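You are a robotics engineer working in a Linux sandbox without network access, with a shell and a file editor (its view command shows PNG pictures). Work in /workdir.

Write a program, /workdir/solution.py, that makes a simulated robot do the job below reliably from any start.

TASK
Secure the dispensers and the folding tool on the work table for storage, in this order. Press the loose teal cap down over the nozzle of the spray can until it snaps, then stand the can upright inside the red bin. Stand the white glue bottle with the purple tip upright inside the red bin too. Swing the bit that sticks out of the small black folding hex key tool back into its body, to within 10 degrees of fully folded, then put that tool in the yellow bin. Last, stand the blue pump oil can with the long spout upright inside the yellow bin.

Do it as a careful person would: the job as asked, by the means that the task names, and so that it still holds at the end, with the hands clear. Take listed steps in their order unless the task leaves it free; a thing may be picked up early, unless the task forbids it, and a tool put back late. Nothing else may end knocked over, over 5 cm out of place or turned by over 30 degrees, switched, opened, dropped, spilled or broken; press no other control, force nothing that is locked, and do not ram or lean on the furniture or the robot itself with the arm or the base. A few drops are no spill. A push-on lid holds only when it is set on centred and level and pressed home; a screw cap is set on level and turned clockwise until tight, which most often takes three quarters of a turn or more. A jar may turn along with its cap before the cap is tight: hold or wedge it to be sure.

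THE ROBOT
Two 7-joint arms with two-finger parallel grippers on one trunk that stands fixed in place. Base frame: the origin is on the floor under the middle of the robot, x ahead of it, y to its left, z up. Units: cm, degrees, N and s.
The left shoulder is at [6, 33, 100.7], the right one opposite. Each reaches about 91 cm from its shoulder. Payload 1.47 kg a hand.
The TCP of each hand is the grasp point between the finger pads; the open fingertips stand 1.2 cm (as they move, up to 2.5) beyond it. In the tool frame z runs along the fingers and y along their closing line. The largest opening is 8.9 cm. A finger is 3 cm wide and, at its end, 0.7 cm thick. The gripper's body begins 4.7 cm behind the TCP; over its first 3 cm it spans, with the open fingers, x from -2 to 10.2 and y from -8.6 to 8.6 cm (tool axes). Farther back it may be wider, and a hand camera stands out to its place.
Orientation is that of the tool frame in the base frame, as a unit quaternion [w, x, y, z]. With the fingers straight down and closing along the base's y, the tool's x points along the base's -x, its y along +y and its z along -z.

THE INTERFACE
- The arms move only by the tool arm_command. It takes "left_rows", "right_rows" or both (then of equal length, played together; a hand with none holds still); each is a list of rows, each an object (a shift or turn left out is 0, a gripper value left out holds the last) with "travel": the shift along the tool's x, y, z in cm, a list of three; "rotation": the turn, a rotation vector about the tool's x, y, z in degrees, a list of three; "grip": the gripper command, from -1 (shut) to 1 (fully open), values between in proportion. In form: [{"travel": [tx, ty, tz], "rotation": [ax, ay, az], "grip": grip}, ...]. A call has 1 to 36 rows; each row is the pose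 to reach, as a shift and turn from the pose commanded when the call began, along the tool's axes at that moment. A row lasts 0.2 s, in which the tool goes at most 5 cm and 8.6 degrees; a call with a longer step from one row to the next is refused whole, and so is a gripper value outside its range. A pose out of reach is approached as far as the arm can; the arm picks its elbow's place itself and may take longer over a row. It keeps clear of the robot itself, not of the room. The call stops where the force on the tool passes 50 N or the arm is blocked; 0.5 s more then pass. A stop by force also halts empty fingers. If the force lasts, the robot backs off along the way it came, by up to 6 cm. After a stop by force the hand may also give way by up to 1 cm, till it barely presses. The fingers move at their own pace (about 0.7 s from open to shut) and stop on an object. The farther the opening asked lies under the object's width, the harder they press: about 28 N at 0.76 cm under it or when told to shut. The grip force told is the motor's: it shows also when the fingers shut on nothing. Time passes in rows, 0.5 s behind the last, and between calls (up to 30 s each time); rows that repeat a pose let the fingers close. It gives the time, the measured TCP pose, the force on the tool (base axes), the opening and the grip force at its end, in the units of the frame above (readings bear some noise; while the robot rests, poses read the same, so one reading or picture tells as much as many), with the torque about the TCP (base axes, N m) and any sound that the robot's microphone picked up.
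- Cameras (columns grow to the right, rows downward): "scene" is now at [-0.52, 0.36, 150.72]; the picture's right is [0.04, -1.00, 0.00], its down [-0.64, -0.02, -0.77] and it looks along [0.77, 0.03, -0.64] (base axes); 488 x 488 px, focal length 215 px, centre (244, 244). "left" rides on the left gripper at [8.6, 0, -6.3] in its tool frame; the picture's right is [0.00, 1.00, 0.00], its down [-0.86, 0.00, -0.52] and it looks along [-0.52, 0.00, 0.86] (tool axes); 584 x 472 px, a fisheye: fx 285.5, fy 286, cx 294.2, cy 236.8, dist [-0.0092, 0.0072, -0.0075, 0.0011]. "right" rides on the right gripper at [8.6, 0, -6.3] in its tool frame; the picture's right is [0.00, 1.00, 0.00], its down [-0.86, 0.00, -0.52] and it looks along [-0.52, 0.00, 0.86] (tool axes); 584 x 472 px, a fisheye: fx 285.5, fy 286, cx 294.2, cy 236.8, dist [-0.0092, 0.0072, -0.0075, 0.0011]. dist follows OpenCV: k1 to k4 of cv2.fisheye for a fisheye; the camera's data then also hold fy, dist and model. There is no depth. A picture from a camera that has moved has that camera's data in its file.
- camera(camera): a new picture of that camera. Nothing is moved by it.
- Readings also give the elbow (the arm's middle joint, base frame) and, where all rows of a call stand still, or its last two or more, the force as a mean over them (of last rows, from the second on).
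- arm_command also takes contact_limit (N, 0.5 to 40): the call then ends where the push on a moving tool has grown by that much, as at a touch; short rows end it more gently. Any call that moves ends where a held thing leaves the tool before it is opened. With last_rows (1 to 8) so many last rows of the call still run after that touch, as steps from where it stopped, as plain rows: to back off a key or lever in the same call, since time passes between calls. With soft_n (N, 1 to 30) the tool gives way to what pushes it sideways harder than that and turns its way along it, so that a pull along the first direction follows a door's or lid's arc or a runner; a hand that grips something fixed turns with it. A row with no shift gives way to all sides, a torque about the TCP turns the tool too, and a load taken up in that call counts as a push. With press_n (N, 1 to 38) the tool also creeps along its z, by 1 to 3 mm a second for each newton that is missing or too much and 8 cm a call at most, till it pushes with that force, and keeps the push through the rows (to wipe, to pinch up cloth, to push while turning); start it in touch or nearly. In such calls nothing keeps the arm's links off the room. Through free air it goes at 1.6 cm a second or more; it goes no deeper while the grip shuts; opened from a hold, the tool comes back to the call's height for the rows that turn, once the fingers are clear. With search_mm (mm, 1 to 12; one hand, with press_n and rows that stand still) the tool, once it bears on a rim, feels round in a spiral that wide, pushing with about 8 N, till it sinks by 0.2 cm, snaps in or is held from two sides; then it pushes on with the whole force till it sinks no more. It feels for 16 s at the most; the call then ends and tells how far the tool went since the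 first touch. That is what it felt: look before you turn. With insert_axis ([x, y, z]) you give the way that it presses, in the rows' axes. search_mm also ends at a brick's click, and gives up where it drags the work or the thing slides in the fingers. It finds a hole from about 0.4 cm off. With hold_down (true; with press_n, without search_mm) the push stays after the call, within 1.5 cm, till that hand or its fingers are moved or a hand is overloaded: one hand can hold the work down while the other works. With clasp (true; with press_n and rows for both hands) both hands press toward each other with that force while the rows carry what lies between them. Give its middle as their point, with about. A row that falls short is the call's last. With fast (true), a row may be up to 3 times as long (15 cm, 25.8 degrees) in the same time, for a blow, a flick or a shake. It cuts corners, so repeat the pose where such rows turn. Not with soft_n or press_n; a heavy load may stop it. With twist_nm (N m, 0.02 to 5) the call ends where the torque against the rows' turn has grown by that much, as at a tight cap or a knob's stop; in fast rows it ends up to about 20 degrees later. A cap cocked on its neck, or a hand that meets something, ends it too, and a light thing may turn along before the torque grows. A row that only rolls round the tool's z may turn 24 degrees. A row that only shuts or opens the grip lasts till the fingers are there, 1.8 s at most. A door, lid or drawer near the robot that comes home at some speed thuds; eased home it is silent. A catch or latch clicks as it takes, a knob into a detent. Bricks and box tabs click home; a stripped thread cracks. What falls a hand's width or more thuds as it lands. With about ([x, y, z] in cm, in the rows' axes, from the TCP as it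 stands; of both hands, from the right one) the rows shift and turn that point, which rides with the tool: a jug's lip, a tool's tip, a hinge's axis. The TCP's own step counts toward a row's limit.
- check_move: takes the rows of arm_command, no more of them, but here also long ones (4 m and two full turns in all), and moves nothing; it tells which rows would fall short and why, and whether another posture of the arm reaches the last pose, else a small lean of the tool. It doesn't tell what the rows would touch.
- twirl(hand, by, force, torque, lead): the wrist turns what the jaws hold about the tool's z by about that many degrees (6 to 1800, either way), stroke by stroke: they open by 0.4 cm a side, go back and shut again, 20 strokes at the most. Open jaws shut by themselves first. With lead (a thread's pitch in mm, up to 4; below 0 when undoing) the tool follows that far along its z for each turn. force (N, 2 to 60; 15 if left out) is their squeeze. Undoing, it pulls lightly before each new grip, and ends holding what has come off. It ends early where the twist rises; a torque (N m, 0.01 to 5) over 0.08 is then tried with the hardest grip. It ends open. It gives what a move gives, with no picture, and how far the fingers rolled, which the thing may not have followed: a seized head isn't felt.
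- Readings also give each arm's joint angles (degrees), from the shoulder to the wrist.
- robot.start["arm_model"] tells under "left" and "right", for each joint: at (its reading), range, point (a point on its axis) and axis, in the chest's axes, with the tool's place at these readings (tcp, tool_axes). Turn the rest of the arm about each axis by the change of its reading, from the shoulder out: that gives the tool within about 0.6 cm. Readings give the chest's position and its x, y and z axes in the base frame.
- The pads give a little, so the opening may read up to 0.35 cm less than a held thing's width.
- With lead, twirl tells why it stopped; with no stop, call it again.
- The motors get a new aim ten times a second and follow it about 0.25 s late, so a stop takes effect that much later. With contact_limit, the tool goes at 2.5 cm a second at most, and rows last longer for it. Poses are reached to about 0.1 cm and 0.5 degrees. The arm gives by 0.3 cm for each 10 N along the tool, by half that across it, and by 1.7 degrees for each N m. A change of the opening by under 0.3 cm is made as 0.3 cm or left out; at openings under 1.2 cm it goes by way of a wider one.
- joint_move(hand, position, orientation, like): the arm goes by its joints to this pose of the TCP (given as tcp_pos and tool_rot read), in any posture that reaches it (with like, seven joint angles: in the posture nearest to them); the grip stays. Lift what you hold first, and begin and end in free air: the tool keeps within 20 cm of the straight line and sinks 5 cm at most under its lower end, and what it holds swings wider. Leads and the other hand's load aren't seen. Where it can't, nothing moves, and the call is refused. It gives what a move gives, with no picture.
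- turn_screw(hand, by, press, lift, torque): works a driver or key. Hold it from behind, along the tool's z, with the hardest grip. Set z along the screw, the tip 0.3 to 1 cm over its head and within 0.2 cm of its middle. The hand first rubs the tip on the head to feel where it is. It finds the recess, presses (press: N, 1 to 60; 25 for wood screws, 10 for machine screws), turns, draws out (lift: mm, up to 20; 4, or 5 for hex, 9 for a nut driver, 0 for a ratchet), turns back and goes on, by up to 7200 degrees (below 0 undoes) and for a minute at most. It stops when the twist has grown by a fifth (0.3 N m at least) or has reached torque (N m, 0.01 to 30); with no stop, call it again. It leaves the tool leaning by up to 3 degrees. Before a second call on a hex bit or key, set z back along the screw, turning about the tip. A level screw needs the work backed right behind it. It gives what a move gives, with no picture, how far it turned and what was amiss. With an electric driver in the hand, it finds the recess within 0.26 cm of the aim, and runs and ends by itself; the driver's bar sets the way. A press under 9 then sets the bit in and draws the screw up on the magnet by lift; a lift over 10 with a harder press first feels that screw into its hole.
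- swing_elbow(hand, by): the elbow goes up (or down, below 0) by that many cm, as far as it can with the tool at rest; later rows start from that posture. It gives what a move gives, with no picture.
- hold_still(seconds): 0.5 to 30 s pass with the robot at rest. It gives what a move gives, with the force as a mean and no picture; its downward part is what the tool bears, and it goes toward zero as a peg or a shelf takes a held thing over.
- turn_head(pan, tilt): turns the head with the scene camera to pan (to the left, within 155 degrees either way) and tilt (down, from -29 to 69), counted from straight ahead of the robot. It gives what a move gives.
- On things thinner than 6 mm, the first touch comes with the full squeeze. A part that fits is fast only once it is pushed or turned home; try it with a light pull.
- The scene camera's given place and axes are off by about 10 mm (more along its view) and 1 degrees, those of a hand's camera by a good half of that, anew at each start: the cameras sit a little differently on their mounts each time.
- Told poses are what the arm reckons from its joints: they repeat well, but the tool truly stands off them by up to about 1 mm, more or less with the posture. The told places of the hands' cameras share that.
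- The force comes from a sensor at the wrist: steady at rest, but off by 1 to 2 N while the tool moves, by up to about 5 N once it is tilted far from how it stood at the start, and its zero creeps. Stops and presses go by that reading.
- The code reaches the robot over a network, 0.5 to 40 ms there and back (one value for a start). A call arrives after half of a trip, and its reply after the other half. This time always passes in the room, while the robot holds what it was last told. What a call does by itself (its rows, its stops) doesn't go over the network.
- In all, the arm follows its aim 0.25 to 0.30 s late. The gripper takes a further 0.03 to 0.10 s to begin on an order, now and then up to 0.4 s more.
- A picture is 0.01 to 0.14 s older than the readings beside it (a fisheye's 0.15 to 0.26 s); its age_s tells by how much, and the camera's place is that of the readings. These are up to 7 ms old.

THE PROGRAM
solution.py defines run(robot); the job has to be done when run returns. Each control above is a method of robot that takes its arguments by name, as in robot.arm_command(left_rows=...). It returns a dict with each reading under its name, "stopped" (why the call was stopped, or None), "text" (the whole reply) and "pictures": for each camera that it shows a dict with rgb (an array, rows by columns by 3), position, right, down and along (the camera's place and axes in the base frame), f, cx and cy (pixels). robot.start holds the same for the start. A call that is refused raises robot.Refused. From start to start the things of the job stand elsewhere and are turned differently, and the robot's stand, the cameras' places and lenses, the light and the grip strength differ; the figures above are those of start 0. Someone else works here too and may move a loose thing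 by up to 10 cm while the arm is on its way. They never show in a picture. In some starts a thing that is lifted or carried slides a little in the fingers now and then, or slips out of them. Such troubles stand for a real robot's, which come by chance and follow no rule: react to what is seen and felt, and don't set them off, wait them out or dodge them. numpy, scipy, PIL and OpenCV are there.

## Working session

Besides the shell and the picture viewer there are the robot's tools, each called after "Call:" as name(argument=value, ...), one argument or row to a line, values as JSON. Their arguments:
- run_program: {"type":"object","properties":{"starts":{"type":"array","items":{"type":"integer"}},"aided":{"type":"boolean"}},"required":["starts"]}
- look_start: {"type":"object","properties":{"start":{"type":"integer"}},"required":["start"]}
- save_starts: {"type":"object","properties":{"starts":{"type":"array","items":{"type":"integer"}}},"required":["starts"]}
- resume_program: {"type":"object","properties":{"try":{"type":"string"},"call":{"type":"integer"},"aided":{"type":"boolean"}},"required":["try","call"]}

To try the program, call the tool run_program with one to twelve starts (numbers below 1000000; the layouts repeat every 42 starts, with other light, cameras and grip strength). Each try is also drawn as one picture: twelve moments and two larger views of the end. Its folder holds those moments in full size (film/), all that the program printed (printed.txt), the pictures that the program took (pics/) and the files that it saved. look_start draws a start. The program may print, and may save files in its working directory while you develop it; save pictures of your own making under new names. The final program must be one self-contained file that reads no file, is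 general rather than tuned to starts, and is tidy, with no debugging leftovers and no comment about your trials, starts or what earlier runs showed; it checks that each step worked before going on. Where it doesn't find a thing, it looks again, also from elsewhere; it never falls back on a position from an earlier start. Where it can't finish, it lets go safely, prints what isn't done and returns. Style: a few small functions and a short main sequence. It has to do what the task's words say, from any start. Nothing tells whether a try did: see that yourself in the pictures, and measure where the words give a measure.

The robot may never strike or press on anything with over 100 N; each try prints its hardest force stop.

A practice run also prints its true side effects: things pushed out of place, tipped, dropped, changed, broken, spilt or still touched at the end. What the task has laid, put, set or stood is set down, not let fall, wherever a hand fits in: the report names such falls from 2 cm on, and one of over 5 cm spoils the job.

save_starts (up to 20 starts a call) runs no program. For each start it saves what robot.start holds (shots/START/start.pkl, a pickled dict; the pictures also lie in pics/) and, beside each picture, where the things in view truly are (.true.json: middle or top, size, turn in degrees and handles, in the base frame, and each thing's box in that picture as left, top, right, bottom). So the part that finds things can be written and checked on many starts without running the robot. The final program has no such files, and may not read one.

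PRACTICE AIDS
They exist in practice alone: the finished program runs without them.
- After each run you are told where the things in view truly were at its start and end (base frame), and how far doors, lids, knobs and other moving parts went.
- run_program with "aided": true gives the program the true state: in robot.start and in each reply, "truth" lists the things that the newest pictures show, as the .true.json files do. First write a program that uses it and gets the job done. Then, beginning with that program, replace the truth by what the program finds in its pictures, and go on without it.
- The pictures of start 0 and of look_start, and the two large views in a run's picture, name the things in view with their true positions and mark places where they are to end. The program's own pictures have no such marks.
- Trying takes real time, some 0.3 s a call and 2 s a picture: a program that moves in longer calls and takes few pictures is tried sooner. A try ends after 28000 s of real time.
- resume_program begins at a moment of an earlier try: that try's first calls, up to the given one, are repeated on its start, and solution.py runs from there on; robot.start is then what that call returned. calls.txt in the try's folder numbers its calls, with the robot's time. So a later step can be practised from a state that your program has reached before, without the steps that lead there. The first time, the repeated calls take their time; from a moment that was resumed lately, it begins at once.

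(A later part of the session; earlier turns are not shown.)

View /tmp/m.png

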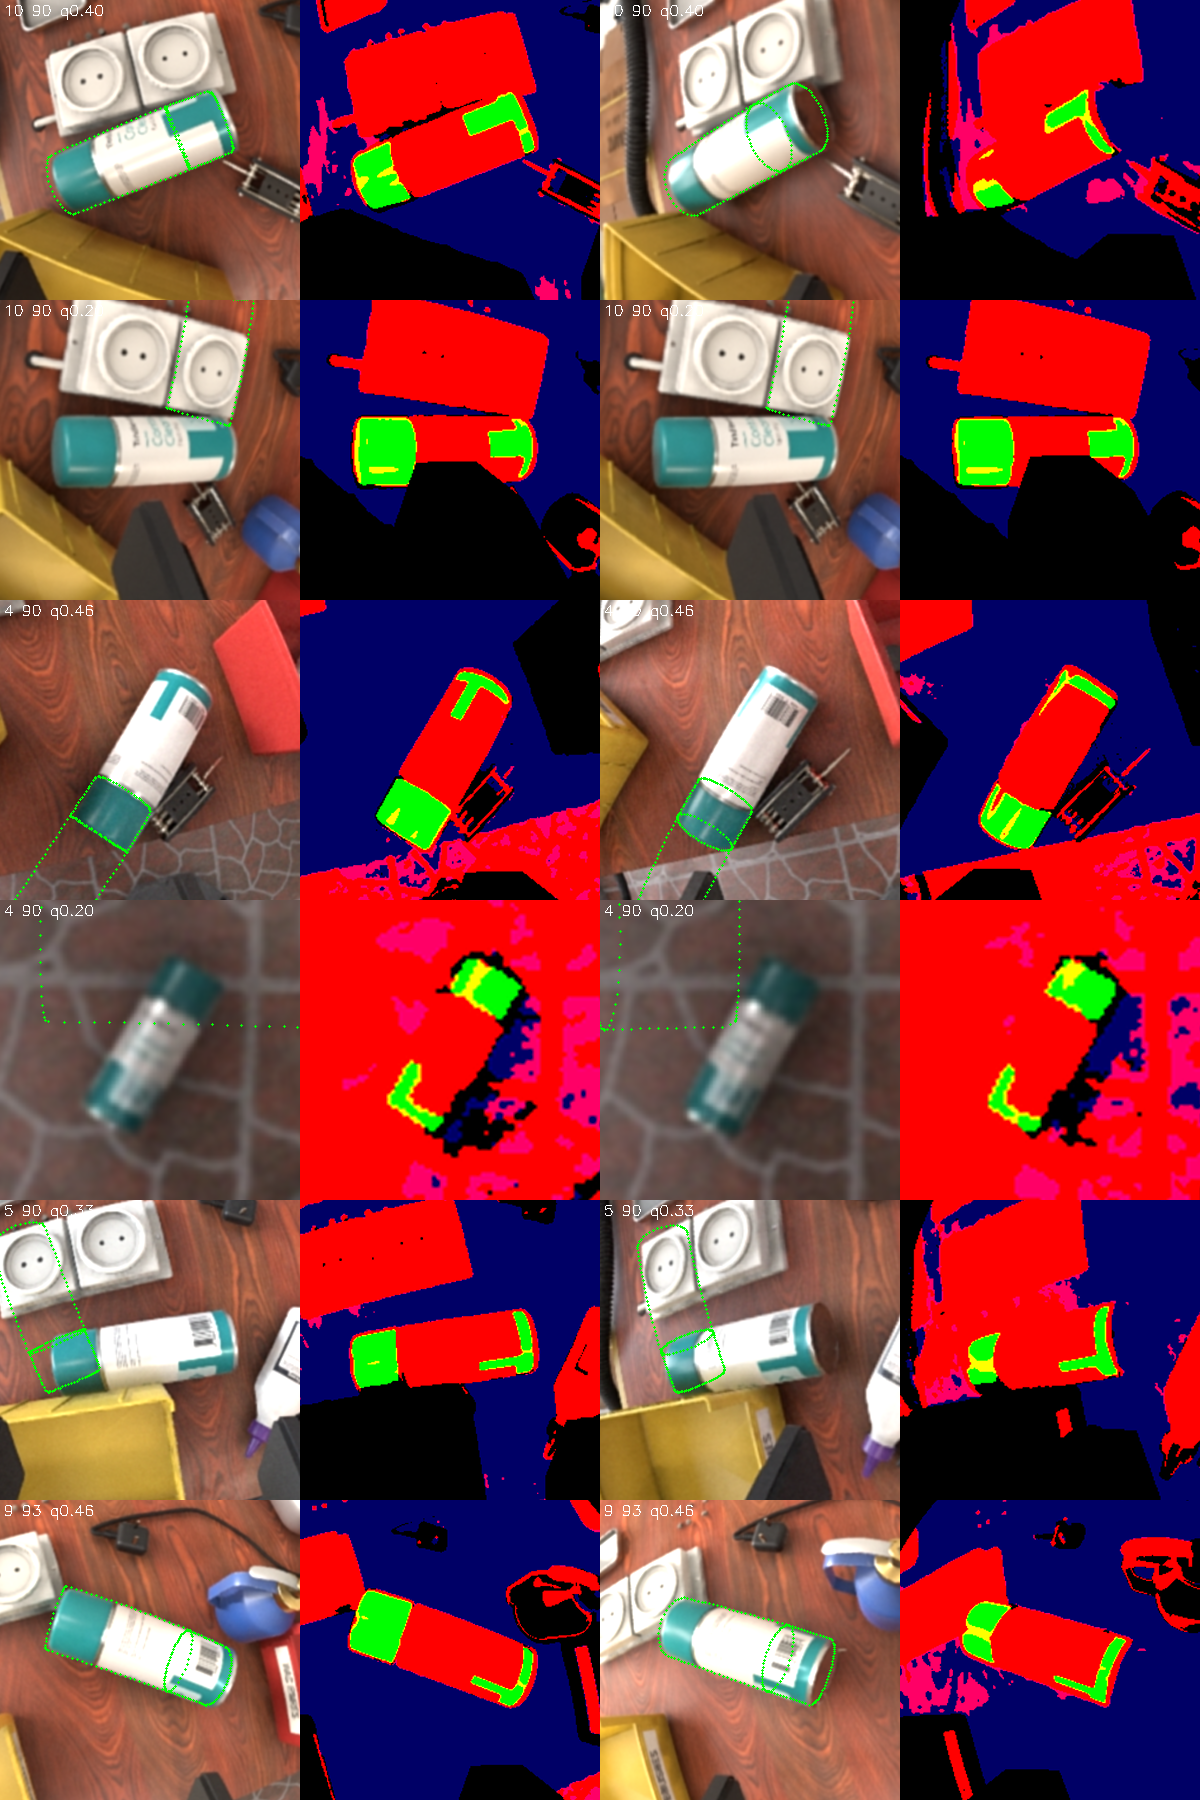

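```bash
cd /workdir; wc -l src/*.py; cat src/a_head.py src/b_view.py
```

```text
  117 src/a_head.py
  352 src/b_view.py
   24 src/c_hand.py
   63 src/d_arm.py
   87 src/e_rig.py
  218 src/f_plan.py
  173 src/g_bench.py
  418 src/h_job.py
 1452 total
"""Cap the spray can, fold the hex key tool and put four things away in two bins.

Lengths are in cm, angles in degrees; a pose is a 4 x 4 matrix in the base frame.
"""
import contextlib
import functools
import itertools
from collections import namedtuple

import cv2
import numpy as np
from scipy.ndimage import binary_fill_holes, gaussian_filter
from scipy.optimize import least_squares
from scipy.spatial import ConvexHull
from scipy.spatial.transform import Rotation, Slerp


class Trouble(Exception):
    """A step did not work."""


# ---------------------------------------------------------------- geometry

def shift(x=0.0, y=0.0, z=0.0):
    pose = np.eye(4)
    pose[:3, 3] = x, y, z
    return pose


def turn(x=0.0, y=0.0, z=0.0):
    pose = np.eye(4)
    pose[:3, :3] = Rotation.from_rotvec([x, y, z], degrees=True).as_matrix()
    return pose


def place(pose, points):
    """Points given in the frame of a pose (or of a stack of poses), in the outer frame."""
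    return np.asarray(points) @ np.swapaxes(pose[..., :3, :3], -1, -2) + pose[..., None, :3, 3]


def yaw_of(pose):
    return np.degrees(np.arctan2(pose[1, 0], pose[0, 0]))


def lean_of(pose):
    return np.degrees(np.arccos(np.clip(pose[..., 2, 2], -1, 1)))


def apart(a, b):
    return np.linalg.norm((a - b)[..., :3, 3], axis=-1)


def pointing(heading, tilt):
    """Fingers down, then raised by tilt toward heading, with the camera on the upper side."""
    return turn(z=heading) @ turn(y=-tilt) @ turn(x=180)


def lathe(*profile):
    """Points of a round body, from (radius, height) pairs."""
    angles = np.radians(np.arange(0, 360, 7.5))
    return np.array([(r * np.cos(a), r * np.sin(a), z) for r, z in profile for a in angles])


def tube(a, b):
    """Points of a piece of the oil can's spout."""
    ball = lathe(*((.38 * np.cos(t), .38 * np.sin(t)) for t in np.linspace(-1.5, 1.5, 7)))[::4]
    return np.vstack([ball + a, ball + b])


def block(*levels):
    """Corners of a box, from (half length, half width, height) triples."""
    return np.array([(a * i, b * j, z) for a, b, z in levels for i in (-1, 1) for j in (-1, 1)])


# ---------------------------------------------------------------- what things look like
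# A thing's frame lies in the middle of its foot. Its x points to a bin's low front, to the
# hex tool's hinge and to the oil can's handle.

HUES = {'red': (-14, 7, .55), 'wood': (7, 27, .33), 'brass': (27, 55, .3), 'yellow': (33, 55, .5),
        'teal': (155, 198, .25), 'blue': (208, 240, .28), 'purple': (255, 310, .28)}
CAP_SEAT = 13.0     # height of the cap's lower edge once it has snapped on
BIN_FLOOR = 0.4
ROUND = ('cap', 'can', 'capped can')
TARGETS = {'cap': 'can', 'capped can': 'red bin', 'glue': 'red bin', 'tool': 'yellow bin',
           'oil can': 'yellow bin'}
HINGE = np.array([3.35, 0.0, 1.1])
SPOUT = np.array([(-1, 0, 14.7), (-2, 0, 16.1), (-4, 0, 17.4), (-6, 0, 17.9), (-8, 0, 18.2),
                  (-10, 0, 18.2), (-11.8, 0, 18.2)])
BIN = [block((11.4, 7.1, 0), (11.55, 7.25, 6.6)), block((.1, 7.1, 0), (.4, 7.4, 12.5)) - [11.3, 0, 0],
       *(block((11.4, .1, 0), (11.7, .4, 12.5)) + [0, y, 0] for y in (-7, 7))]
SHOULDER = np.vstack([lathe((1.4, 12.9)), *(lathe((2.1, 7.5), (2.1, 9.3)) + [x, 0, 0] for x in (-1.2, 1.2))])
CAP = lathe((3.28, 0), (3.2, 4.35), (3.0, 4.6))

# Convex parts, each with its colour.
OUTLINES = {
    'cap': [('teal', CAP)],
    'can': [('tin', lathe((3.3, .2), (3.3, 12.6), (2.7, 13.6), (1.6, 14.6)))],
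    'capped can': [('teal', CAP + [0, 0, CAP_SEAT]), ('pale', lathe((3.3, .2), (3.3, CAP_SEAT)))],
    'glue': [('purple', lathe((1.5, 13), (1.5, 14.7), (.2, 16.8))), ('pale', SHOULDER)],
    'tool': [('grey', block((3.6, 1.95, .7), (3.6, 1.95, 1.8)))],
    'oil can': [('blue', lathe((3.9, .2), (3.9, 7), (2, 9.3))),
                ('brass', lathe((1.95, 9.4), (1.95, 11.1))),
                ('brass', tube(*SPOUT[:2])), ('brass', tube(*SPOUT[3::2]))],
    'red bin': [('red', part) for part in BIN],
    'yellow bin': [('yellow', part) for part in BIN],
}
# Level cuts (colour, height, half length, half width); a cut as long as it is wide is round.
CUTS = {
    'cap': [('teal', .5, 3.2, 3.2), ('teal', 4.3, 3.2, 3.2)],
    'can': [('tin', 3, 3.2, 3.2), ('tin', 7, 3.2, 3.2), ('tin', 11, 3.2, 3.2), ('pale', 14, 2, 2)],
    'capped can': [('pale', 5, 3.2, 3.2), ('teal', 13.5, 3.2, 3.2), ('teal', 17.3, 3.2, 3.2)],
    'glue': [('purple', 13, 1.5, 1.5), ('purple', 14.6, 1.5, 1.5)],
    'tool': [('grey', 1.2, 3.8, 2), ('dark', 1.2, 3.8, 2)],
    'oil can': [('blue', 1, 3.8, 3.8), ('blue', 6.5, 3.8, 3.8)],
    'red bin': [('red', .5, 11.4, 7.1), ('red', 12, 11.7, 7.4)],
    'yellow bin': [('yellow', .5, 11.4, 7.1), ('yellow', 12, 11.7, 7.4)],
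}


# ---------------------------------------------------------------- pictures

class View:
    """A picture of a hand's fisheye camera, with its colour masks."""

    def __init__(self, picture, mount, opening, load=None):
        self.picture = picture
        self.focal = np.array([picture['f'], picture['fy']])
        self.centre = np.array([picture['cx'], picture['cy']])
        axes = np.column_stack([picture[key] for key in ('right', 'down', 'along')])
        self.told = shift(*picture['position'])
        self.told[:3, :3] = Rotation.from_matrix(axes).as_matrix()
        self.remount(mount)
        self.rgb = cv2.GaussianBlur(picture['rgb'].astype(np.float32) / 255, (0, 0), .7)
        self.seen = self.unhidden(opening, load)
        self.masks = self.colours()

    def remount(self, mount):
        """Correct the told camera pose by the mount's error (a shift and a turn)."""
        self.pose = self.told @ shift(*mount[:3]) @ turn(*mount[3:])
        self.origin = self.pose[:3, 3]

    def bend(self, angle):
        return angle * np.polyval([*self.picture['dist'][::-1], 1], angle ** 2)

    def lens(self, local):
        radius = np.hypot(local[..., 0], local[..., 1]) + 1e-9
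        angle = np.minimum(np.arctan2(radius, local[..., 2]), 1.5)
        return local[..., :2] * (self.bend(angle) / radius)[..., None] * self.focal + self.centre - .5

    def project(self, points):
        return self.lens((points - self.origin) @ self.pose[:3, :3])

    def rays(self, pixels):
        flat = (pixels + .5 - self.centre) / self.focal
        radius = np.linalg.norm(flat, axis=-1, keepdims=True) + 1e-9
        angles = np.linspace(0, 1.5, 600)
        angle = np.interp(radius, self.bend(angles), angles)
        return np.concatenate([flat / radius * np.sin(angle), np.cos(angle)], -1) @ self.pose[:3, :3].T

    def unhidden(self, opening, load):
        """Where the picture shows neither the lens's rim nor the hand or the points of its load."""
        rows, columns = self.rgb.shape[:2]
        seen = np.zeros((rows, columns), np.float32)
        cv2.circle(seen, tuple(int(c) for c in self.centre), 290, 1, -1)
        seen[int(.87 * rows):] = 0
        camera = shift(8.65, 0, -6.3) @ turn(y=-31.2) @ turn(z=90)
        for part in [*hand_parts(opening)[:6], *([] if load is None else [load])]:
            pixels = self.lens(place(np.linalg.inv(camera), part)).astype(np.int32)
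            cv2.fillConvexPoly(seen, cv2.convexHull(pixels), 0)
        return cv2.erode(seen, np.ones((19, 29), np.uint8))

    def colours(self):
        hue, saturation, value = cv2.split(cv2.cvtColor(self.rgb, cv2.COLOR_RGB2HSV))
        hue = (hue + 40) % 360 - 40
        masks = {name: (hue > low) & (hue <= high) & (saturation > least) & (value > .06)
                 for name, (low, high, least) in HUES.items()}
        level, depth = (np.median(x[masks['wood']]) if masks['wood'].any() else .5 for x in (value, saturation))
        in_bin, tint, light = (cv2.medianBlur(np.uint8(255 * x), 91) / 255
                               for x in (masks['yellow'], saturation, value))
        tinted = (in_bin > 0) & ((value < .58 * light) | (saturation < .72 * tint))
        masks['grey'] = (saturation < .33) | (value < .3 * level) | tinted
        masks['dark'] = (saturation < .42) & (value < .7 * level) | tinted & (value < light)
        masks['pale'] = (saturation < .72 * depth) & (value > .6 * level)
        masks['tin'] = masks['pale'] | masks['teal']
        return {name: mask * self.seen for name, mask in masks.items()}


def sample(image, pixels):
    pixels = pixels.astype(np.float32)
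    return cv2.remap(image, pixels[..., 0], pixels[..., 1], cv2.INTER_LINEAR)


def share(views, colour, points):
    """For a 2-D array of points: in what share of the views each has this colour."""
    hits, seen = 0, .2
    for view in views:
        pixels = view.project(points)
        hits = hits + sample(view.masks[colour], pixels)
        seen = seen + sample(view.seen, pixels)
    return hits / seen


def matches(views):
    """Pairs of views with the pixels that show the same spots."""
    sift = cv2.SIFT_create(2500, contrastThreshold=.015, enable_precise_upscale=True)
    features = []
    for view in views:
        grey = cv2.createCLAHE(3, (6, 6)).apply(cv2.cvtColor(view.picture['rgb'], cv2.COLOR_RGB2GRAY))
        keys, marks = sift.detectAndCompute(grey, view.seen.astype(np.uint8))
        features.append((view, np.array([key.pt for key in keys]), marks))
    for (a, at_a, marks_a), (b, at_b, marks_b) in itertools.combinations(features, 2):
        good = [(m.queryIdx, m.trainIdx) for m, n in cv2.BFMatcher().knnMatch(marks_a, marks_b, k=2)
                if m.distance < .75 * n.distance]
        if len(good) > 5:
            i, j = np.transpose(good)
            _, miss, far = triangulate(a, b, at_a[i], at_b[j])
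            keep = (abs(miss) < 12) & (far > 12) & (far < 150)
            yield a, b, at_a[i[keep]], at_b[j[keep]]


def triangulate(a, b, pixels_a, pixels_b):
    """Where rays meet, by how many pixels they miss each other, and how far away."""
    ray_a, ray_b, base = a.rays(pixels_a), b.rays(pixels_b), b.origin - a.origin
    normal = np.cross(ray_a, ray_b)
    square = (normal ** 2).sum(1) + 1e-9
    far_a = (np.cross(base, ray_b) * normal).sum(1) / square
    far_b = (np.cross(base, ray_a) * normal).sum(1) / square
    points = (a.origin + ray_a * far_a[:, None] + b.origin + ray_b * far_b[:, None]) / 2
    miss = normal @ base / np.sqrt(square) / np.hypot(far_a, far_b) * a.focal[0]
    return points, miss, np.minimum(far_a, far_b)


def calibrate(views):
    """The mount's error that makes one camera's views agree, and the spots they then show."""
    pairs = list(matches(views))

    def misses(mount):
        for view in views:
            view.remount(mount)
        return np.concatenate([triangulate(*pair)[1] for pair in pairs] + [mount / 2])

    mount = np.zeros(6)
    for scale in (2, .5):
        mount = least_squares(misses, mount, loss='cauchy', f_scale=scale).x
    agree = abs(misses(mount)[:-6]) < 1
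    return mount, np.vstack([triangulate(*pair)[0] for pair in pairs])[agree]


def table_height(points):
    counts, edges = np.histogram(points[:, 2], np.arange(40, 100, .5))
    height = edges[np.argmax(np.convolve(counts, [1, 1, 1], 'same'))] + .25
    for band in (1, .4):
        height = np.median(points[abs(points[:, 2] - height) < band, 2])
    return height


# ---------------------------------------------------------------- finding things

def stencil(length, width, yaw, cell):
    """Filters that take the mean of a cut's inside and of the rim round it."""
    half = int((np.hypot(length, width) + 2) / cell)
    x, y = np.mgrid[-half:half + 1, -half:half + 1] * cell
    c, s = np.cos(np.radians(yaw)), np.sin(np.radians(yaw))
    along, across = abs(c * x + s * y) - length, abs(c * y - s * x) - width
    out = np.hypot(x, y) - width if length == width else np.maximum(along, across)
    inside, rim = out < 0, (out > .3) & (out < 1.8)
    ends, sides = rim & (along > across), rim & (along <= across)
    return inside / inside.sum(), (ends / ends.sum() + sides / sides.sum()) / 2


def search(name, views, height, area, taken):
    """Upright poses in an area (x from, x to, y from, y to) that suit the views, the best first."""
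    cell, solid = (.8, 4) if 'bin' in name else (.4, 0)
    x, y = np.meshgrid(np.arange(*area[:2], cell), np.arange(*area[2:], cell), indexing='ij')
    cuts = [(*(share(views, tint, np.dstack([x, y, 0 * x + height + z])) for tint in (colour, 'wood')), size)
            for colour, z, *size in CUTS[name]]

    def score(yaw, own, table, size):
        inside, rim = stencil(*size, yaw, cell)
        return cv2.filter2D(own, -1, inside - rim) - solid * cv2.filter2D(table, -1, inside)

    yaws = np.arange(0, 180 if name == 'tool' or 'bin' in name else 1, 6)
    scores = np.array([sum(score(yaw, *cut) for cut in cuts) for yaw in yaws])
    for pose in taken:
        scores[:, np.hypot(x - pose[0, 3], y - pose[1, 3]) < 4.5] = -np.inf
    least = scores.max() - .5 * abs(scores.max())
    for _ in range(4):
        k, i, j = np.unravel_index(np.argmax(scores), scores.shape)
        if scores[k, i, j] >= least:
            yield shift(x[i, j], y[i, j], height) @ turn(z=yaws[k])
        alike = abs((yaws - yaws[k] + 90) % 180 - 90) < 45
        scores[alike[:, None, None] & (np.hypot(x - x[i, j], y - y[i, j]) < 5)] = -np.inf


def blobs(views, colour, radius, height, area):
    """The middles of the blobs of a colour and size over an area, the plainest first."""
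    points = np.moveaxis(np.mgrid[area[0]:area[1], area[2]:area[3], height + 1:height + 19], 0, -1)
    own = share(views, colour, points.reshape(len(points), -1, 3)).reshape(points.shape[:3]) ** 3
    scores = gaussian_filter(own, radius / 2) - gaussian_filter(own, radius)
    for _ in range(3):
        middle = points.reshape(-1, 3)[np.argmax(scores)]
        scores[np.linalg.norm(points - middle, axis=3) < 6] = -1
        yield middle


def scatter(points, dice, count=70):
    """Random points just under the surface of a convex part."""
    faces = points[ConvexHull(points).simplices]
    sizes = np.linalg.norm(np.cross(faces[:, 1] - faces[:, 0], faces[:, 2] - faces[:, 0]), axis=1)
    chosen = dice.choice(faces, count, p=sizes / sizes.sum()) * dice.dirichlet([1, 1, 1], count)[..., None]
    return .95 * chosen.sum(1) + .05 * points.mean(0)


def search_fallen(name, views, height, area):
    """Leaning or lying poses in which a thing's parts cover their colours, found by random trials."""
    def score(poses):
        own = [share(views, tint, place(poses, points)).mean(1) for tint, points in parts]
        lowest = place(poses, foot)[..., 2].min(1)
        return own[0] + np.mean(own, 0) - share(views, 'wood', place(poses, foot)).mean(1) / 3 - abs(lowest - height) / 15

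    dice, (colour, first), foot = np.random.default_rng(0), OUTLINES[name][0], BULK[name][:48:3]
    parts = [(tint, scatter(points, dice)) for tint, points in OUTLINES[name]]
    for middle in 2 * list(blobs(views, colour, np.ptp(first, axis=0).mean() / 2, height, area)):
        poses, centred = shift(*middle)[None], shift(*-first.mean(0))
        for reach, swing in (.8, 150), (.9, 30), (.7, 15), (.5, 8), (.3, 4), (.2, 2):
            steps = np.tile(np.eye(4), (3000, 1, 1))
            steps[:, :3, 3] = dice.normal(0, reach, (3000, 3))
            steps[:, :3, :3] = Rotation.from_rotvec(dice.normal(0, swing, (3000, 3)), degrees=True).as_matrix()
            poses = dice.choice(poses, 3000) @ steps
            poses = poses[np.argsort(-score(poses @ centred))[:40]]
        yield poses[0] @ centred


def contour(view, pose, points):
    """Evenly spread points of a convex part's outline, in the thing's own frame."""
    local = place(pose, points) - view.origin
    axes = np.linalg.svd(local.mean(0)[None])[2]
    flat = local @ axes.T
    corners = points[ConvexHull(flat[:, 1:] / flat[:, :1]).vertices]
    corners = np.vstack([corners, corners[:1]])
    run = np.r_[0, np.cumsum(np.linalg.norm(np.diff(corners, axis=0), axis=1))]
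    return np.column_stack([np.interp(np.linspace(0, run[-1], 90, endpoint=False), run, column)
                            for column in corners.T])


def outline(view, pose, parts):
    """Points of the outline that convex parts have together, their pixels and their normals there."""
    rims = np.array([contour(view, pose, points) for points in parts])
    pixels = view.project(place(pose, rims))
    normals = (np.roll(pixels, 1, 1) - np.roll(pixels, -1, 1))[..., ::-1] * [1, -1]
    normals /= np.linalg.norm(normals, axis=2, keepdims=True) + 1e-9
    normals *= np.sign(((pixels - pixels.mean(1, keepdims=True)) * normals).sum((1, 2), keepdims=True))
    covered = np.zeros(view.seen.shape, np.uint8)
    for polygon in pixels:
        cv2.fillPoly(covered, [polygon.round().astype(np.int32)], 1)
    outer = sample(covered, pixels + 2.5 * normals) == 0
    return rims[outer], pixels[outer], normals[outer]


def edges(view, pose, colour, parts, window):
    """Outline points, their normals in the picture and the colour's edge near each of them."""
    rim, pixels, normals = outline(view, pose, [points for tint, points in parts if tint == colour])
    steps = np.arange(-window - 3, window + 3.1, .5)
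    lines = pixels[:, None] + steps[:, None] * normals[:, None]
    rgb, mask = sample(view.rgb, lines), sample(view.masks[colour], lines)
    contrast = np.linalg.norm(rgb[:, 8:-4] - rgb[:, 4:-8], axis=2)
    border = np.clip(mask[:, :-12] - mask[:, 12:], 0, 1)
    best = np.argmax(contrast * (border + .1) * np.exp(-.5 * (steps[6:-6] / window) ** 2), axis=1)
    each = np.arange(len(rim))
    seen = sample(view.seen, lines).min(1) > .5
    keep = seen & (border[each, best] > .5)
    return rim[keep], normals[keep], lines[each, best + 6][keep], seen.sum()


def fit(parts, pose, views, free):
    """Move a pose along its free axes (0-2 shifts, 3-5 turns) onto the edges in the views.

    Gives the pose and the share of the visible outline that lies on an edge.
    """
    def moved(values):
        step = np.zeros(6)
        step[list(free)] = values
        return pose @ shift(*step[:3]) @ turn(*step[3:] * 10)

    def misses(values):
        trial = moved(values)
        return np.concatenate([((view.project(place(trial, rim)) - edge) * normals).sum(1)
                               for view, rim, normals, edge, _ in found] + [values])

    for window in (10, 6, 3, 2):
        found = [(view, *edges(view, pose, colour, parts, window)) for view in views for colour in dict(parts)]
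        result = least_squares(misses, np.zeros(len(free)), loss='cauchy', f_scale=window / 3)
        pose = moved(result.x)
    return pose, (abs(result.fun[:-len(free)]) < 2).sum() / (sum(part[-1] for part in found) + 20)


def bit_sign(views, pose):
    """How plainly the views show a thin line where the tool's bit would stick out."""
    x, y = np.mgrid[4.5:6.8:.15, -1.05:.66:.05]
    signs = []
    for view in views:
        pixels = view.project(place(pose, np.dstack([x, y, 0 * x + HINGE[2]])))
        light = np.log(sample(view.rgb, pixels) + .06)
        rise, fall = light[:, 7:-7] - light[:, :-14], light[:, 7:-7] - light[:, 14:]
        ridge = np.linalg.norm(np.minimum(abs(rise), abs(fall)) * (rise * fall > 0), axis=2)
        if sample(view.seen, pixels[:, 7:-7]).min() > .5:
            signs.append(np.median(ridge, 0).max())
    return np.mean(signs or [0])


def front_sign(view, pose, colour):
    """How plainly a view shows a bin's front: its label from outside, its notch from inside."""
    z, y = np.meshgrid([2, 4.6, 9, 11], np.arange(-4.5, 4.6, .5), indexing='ij')
    pixels = view.project(place(pose, np.dstack([0 * y + 11.6, y, z])))
    foot, label, notch, top = sample(view.masks[colour], pixels)
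    ahead = (np.linalg.inv(pose) @ view.pose)[0, 3] - 11.6
    signs = foot * notch * (1 - label) if ahead > 0 else label * (1 - notch) * (1 - top)
    return (signs * sample(view.seen, pixels).min(0)).mean() * min(abs(ahead) / 15, 1)


def facing(name, pose, views):
    """How well the views agree with the way that a thing is turned."""
    if name == 'tool':
        return bit_sign(views, pose)
    if name == 'oil can':
        return share(views, 'brass', place(pose, np.linspace(SPOUT[:-1], SPOUT[1:], 4))).mean()
    if name == 'glue':
        ends, sides = share(views, 'pale', place(pose, [block((2.7, .7, 9.3)), block((.7, 2.7, 9.3))]))
        return (ends - sides).mean()
    return np.mean([front_sign(view, pose, name.split()[0]) for view in views])


def rolled(name, pose, views):
    """A pose turned about its own axis to where it suits the views best."""
    return max((pose @ turn(z=yaw) for yaw in range(0, 360, 2)), key=lambda trial: facing(name, trial, views))


def recognise(name, views, height, area, taken, expected=None):
    """A thing's pose in the views, and the share of its outline that they show there."""
    def kept(pose):
        return 0 if expected is None else .05 * (angle(pose, expected) < 45) + .1 * (apart(pose, expected) < 2)

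    def best(guesses):
        fits = [fit(OUTLINES[name], guess, views, free) for guess in guesses]
        return max(fits, key=lambda found: found[1] + kept(found[0]))

    free = (0, 1) if name in ROUND else (0, 1, 3, 4, 5) if name == 'oil can' else (0, 1, 5)
    guesses = list(search(name, views, height, area, taken))
    if name in ('oil can', 'glue'):
        guesses = [rolled(name, fit(OUTLINES[name][:1], guesses[0], views, (0, 1))[0], views)]
    pose, quality = best(guesses + [expected] * (expected is not None))
    if 'bin' in name:
        pose, quality = best(pose @ shift(x) @ turn(z=yaw) for x in (0, -2.5, 2.5) for yaw in (0, 180))
    if name not in (*ROUND, 'oil can'):
        pose = max(pose, pose @ turn(z=180), key=lambda p: facing(name, p, views) + kept(p))
    return pose, quality


def recognise_fallen(name, views, height, area):
    """The same for a thing that may lean or lie."""
    free, fits = range(5 if name in ROUND else 6), []
    for guess in search_fallen(name, views, height, area):
        fits.append(fit(OUTLINES[name], guess, views, free))
        if name == 'oil can':
            guess = rolled(name, fit(OUTLINES[name][:2], guess, views, range(5))[0], views)
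        else:
            guess = fits[-1][0]
        fits.append(fit(OUTLINES[name], guess, views, free))
    return max(fits, key=lambda found: found[1])
```

```bash
cd /workdir; cat src/c_hand.py src/d_arm.py src/e_rig.py
```

```text
def finger_reach(opening):
    """How far the fingertips stand beyond the TCP; they swing out as they shut."""
    return np.sqrt(5.5 ** 2 - (opening / 2 - .9) ** 2) - 3.0


def hand_parts(opening):
    """The hand as convex parts of eight corners each, in the tool frame; the fingers come first."""
    def level(x0, x1, y0, y1, z):
        return [(x0, y0, z), (x0, y1, z), (x1, y0, z), (x1, y1, z)]

    pad, tip, knee = opening / 2, finger_reach(opening), 5.6 + opening / 3
    finger = [level(-1.5, 1.5, pad, pad + .75, tip) + level(-1.5, 1.5, pad, pad + 1.6, tip - 1.6),
              level(-1.5, 1.5, pad, pad + 1.6, tip - 1.6) + level(-1.5, 1.5, pad, pad + 1.8, tip - 4.6),
              level(-1.2, 1.2, pad, pad + 1.8, tip - 4.6) + level(-1.2, 1.2, 2, knee, tip - 7.2)]
    body = [level(-2.6, 2.7, -5, 5, -4.6) + level(-3, 3.2, -5.3, 5.3, -9.5),
            level(-3, 3.2, -5.3, 5.3, -9.5) + level(-3.8, 3.8, -4.4, 4.4, -15),
            level(-1.2, 1.2, -knee, knee, tip - 7.2) + level(-1.2, 1.2, -5.5, 5.5, -9.5),
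            level(-6, -3, -2, 2, -8.1) + level(-6, -3, -2, 2, -12),
            level(8.8, 10, -1.8, 1.8, -6.2) + level(6.7, 11.4, -1.8, 1.8, -9.3),
            level(3, 10, -1.5, 1.5, -10.1) + level(3, 8, -1.5, 1.5, -12.5),
            level(-4.5, 4.5, -4.5, 4.5, -15) + level(-5.5, 5.5, -5.5, 5.5, -28)]
    return np.concatenate([finger, np.array(finger) * [1, -1, 1], body])


@functools.cache
def hand_points(opening):
    """Points on the hand's skin, close enough together to test for collisions."""
    skin = []
    for part in hand_parts(opening):
        grid = part.reshape(2, 2, 2, 3)
        for axis in range(3):
            near, far = grid.take(0, axis), grid.take(1, axis)
            grid = np.linspace(near, far, 2 + int(abs(far - near).max() / 1.2), axis=axis)
        skin += [grid.take([0, -1], axis).reshape(-1, 3) for axis in range(3)]
    return np.unique(np.vstack(skin).round(2), axis=0)


class Arm:
    """The kinematics of one arm, held with its elbow up."""

    def __init__(self, start, hand):
        model = start['arm_model'][hand]
        chest, tool = shift(*start['chest position']), shift(*model['tcp'])
        chest[:3, :3] = np.transpose(start['chest axes'])
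        tool[:3, :3] = Rotation.from_matrix(np.transpose(model['tool_axes'])).as_matrix()
        self.at, self.tool = np.array(model['at']), chest @ tool
        self.points = place(chest, model['point'])
        self.axes = np.array(model['axis']) @ chest[:3, :3].T
        self.sign = np.sign(self.points[0, 1])

    def azimuth(self, pose):
        offset = pose[..., :3, 3] - self.points[0]
        return np.degrees(np.arctan2(offset[..., 1], offset[..., 0]))

    def forward(self, joints):
        """Tool poses and Jacobians for a stack of joint angles."""
        pose, points, axes = np.tile(np.eye(4), (len(joints), 1, 1)), [], []
        for point, axis, angles in zip(self.points, self.axes, (joints - self.at).T):
            points.append(place(pose, [point])[:, 0])
            axes.append(pose[:, :3, :3] @ axis)
            step = np.tile(np.eye(4), (len(joints), 1, 1))
            step[:, :3, :3] = Rotation.from_rotvec(np.outer(angles, axis), degrees=True).as_matrix()
            step[:, :3, 3] = point - step[:, :3, :3] @ point
            pose = pose @ step
        pose = pose @ self.tool
        swing = np.cross(axes, pose[:, :3, 3] - np.array(points)) / 30
        return pose, np.concatenate([swing, axes], 2).transpose(1, 2, 0)

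    def solve(self, poses):
        """Joint angles for a stack of poses, and their margin to stops and singular postures."""
        joints = np.tile([0., 20, 0, 100, 0, 70, 0], (len(poses), 1))
        joints[:, 0] = self.azimuth(poses) * self.axes[0, 2]
        for _ in range(24):
            now, jacobian = self.forward(joints)
            jacobian[:, :, 2] = 0
            twist = Rotation.from_matrix(poses[:, :3, :3] @ now[:, :3, :3].transpose(0, 2, 1))
            error = np.c_[(poses - now)[:, :3, 3] / 30, twist.as_rotvec()]
            normal = jacobian.transpose(0, 2, 1) @ jacobian + 1e-3 * np.eye(7)
            step = np.linalg.solve(normal, jacobian.transpose(0, 2, 1) @ error[..., None])[..., 0]
            joints += np.degrees(step) / np.maximum(1, 2.5 * abs(step).max(1, keepdims=True))
        joints = (joints + 180) % 360 - 180
        j = joints.T
        margin = np.min([j[1] + 70, j[3] - 30, 160 - j[3], 110 - abs(j[4]), j[5] - 10, 150 - j[5],
                         172 - abs(j[6]), 2 * (22 + self.sign * poses[:, 1, 3])], 0)
        return joints, np.where(np.linalg.norm(error, axis=1) < .005, margin, -99)


# ---------------------------------------------------------------- moving

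def angle(a, b):
    """By how much two poses, or stacks of poses, are turned against each other."""
    return np.degrees(np.arccos(np.clip(((a * b)[..., :3, :3].sum((-1, -2)) - 1) / 2, -1, 1)))


def mileage(poses):
    """How far along a way each of its poses lies; a turn of 1.7 degrees counts as a cm."""
    steps = np.maximum(apart(poses[1:], poses[:-1]), angle(poses[1:], poses[:-1]) / 1.7)
    return np.r_[0, np.cumsum(steps + 1e-5)]


def spread(poses, count):
    """So many evenly spaced poses on the straight ways from the first of the poses to the last."""
    marks, found = mileage(poses), np.tile(np.eye(4), (count, 1, 1))
    at = np.linspace(0, marks[-1], count)
    found[:, :3, :3] = Slerp(marks, Rotation.from_matrix(poses[:, :3, :3]))(at).as_matrix()
    found[:, :3, 3] = np.transpose([np.interp(at, marks, line) for line in poses[:, :3, 3].T])
    return found


def path(poses, step=4.0):
    """Rows that lead through the poses, at most step cm apart."""
    poses = np.array(poses)
    return spread(poses, int(mileage(poses)[-1] / step) + 2)[1:]


class Hand:
    """One arm with its gripper and its camera."""

    def __init__(self, robot, side):
        self.robot, self.side, self.arm = robot, side, Arm(robot.start, side)
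        self.mount, self.heard = np.zeros(6), ''
        self.load = None    # the name of what the hand holds, and its grasp
        self.sag = 0        # how much lower than gripped it may hang
        self.read(robot.start)

    def read(self, reply):
        w, *xyz = reply[self.side + '_tool_rot']
        self.pose = shift(*reply[self.side + '_tcp_pos'])
        self.pose[:3, :3] = Rotation.from_quat([*xyz, w]).as_matrix()
        self.opening, self.reply = reply[self.side + '_grip_width'], reply
        self.force = np.array(reply[self.side + '_ft_force'])
        self.heard += reply['text'].partition('heard:')[2]
        return reply['stopped']

    def command(self, rows, **options):
        return self.read(self.robot.arm_command(**{self.side + '_rows': rows}, **options))

    def follow(self, rows, **options):
        """Go through the poses, one in each row; gives the reason if the arm was stopped."""
        for first in range(0, len(rows), 36):
            steps = np.linalg.inv(self.pose) @ rows[first:first + 36]
            twists = Rotation.from_matrix(steps[:, :3, :3]).as_rotvec(degrees=True)
            stopped = self.command([{'travel': pose[:3, 3].tolist(), 'rotation': twist.tolist()}
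                                    for pose, twist in zip(steps, twists)], **options)
            if stopped:
                return stopped

    def glide(self, *poses, step=4.0, **options):
        return self.follow(path([self.pose, *poses], step), **options)

    def swing(self, pose):
        """Go by the joints to a pose in free air."""
        *xyz, w = Rotation.from_matrix(pose[:3, :3]).as_quat()
        joints = self.arm.solve(pose[None])[0][0]
        try:
            return self.read(self.robot.joint_move(hand=self.side, position=pose[:3, 3].tolist(),
                                                   orientation=[w, *xyz], like=joints.tolist()))
        except self.robot.Refused:
            way = self.arm.forward(np.linspace(self.reply[self.side + '_joint angles'], joints, 16))[0]
            way[:, 2, 3] = np.maximum(way[:, 2, 3], min(self.pose[2, 3], pose[2, 3]))
            return self.glide(*way[1:-1], pose)

    def grip(self, opening):
        self.command([{'grip': float(np.clip(opening / 8.89 * 2 - 1, -1, 1))}])

    def rest(self):
        self.read(self.robot.hold_still(seconds=.5))

    def look(self, hidden=None):
        self.rest()
        picture = self.robot.camera(camera=self.side)['pictures'][self.side]
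        return View(picture, self.mount, self.opening, hidden)
```

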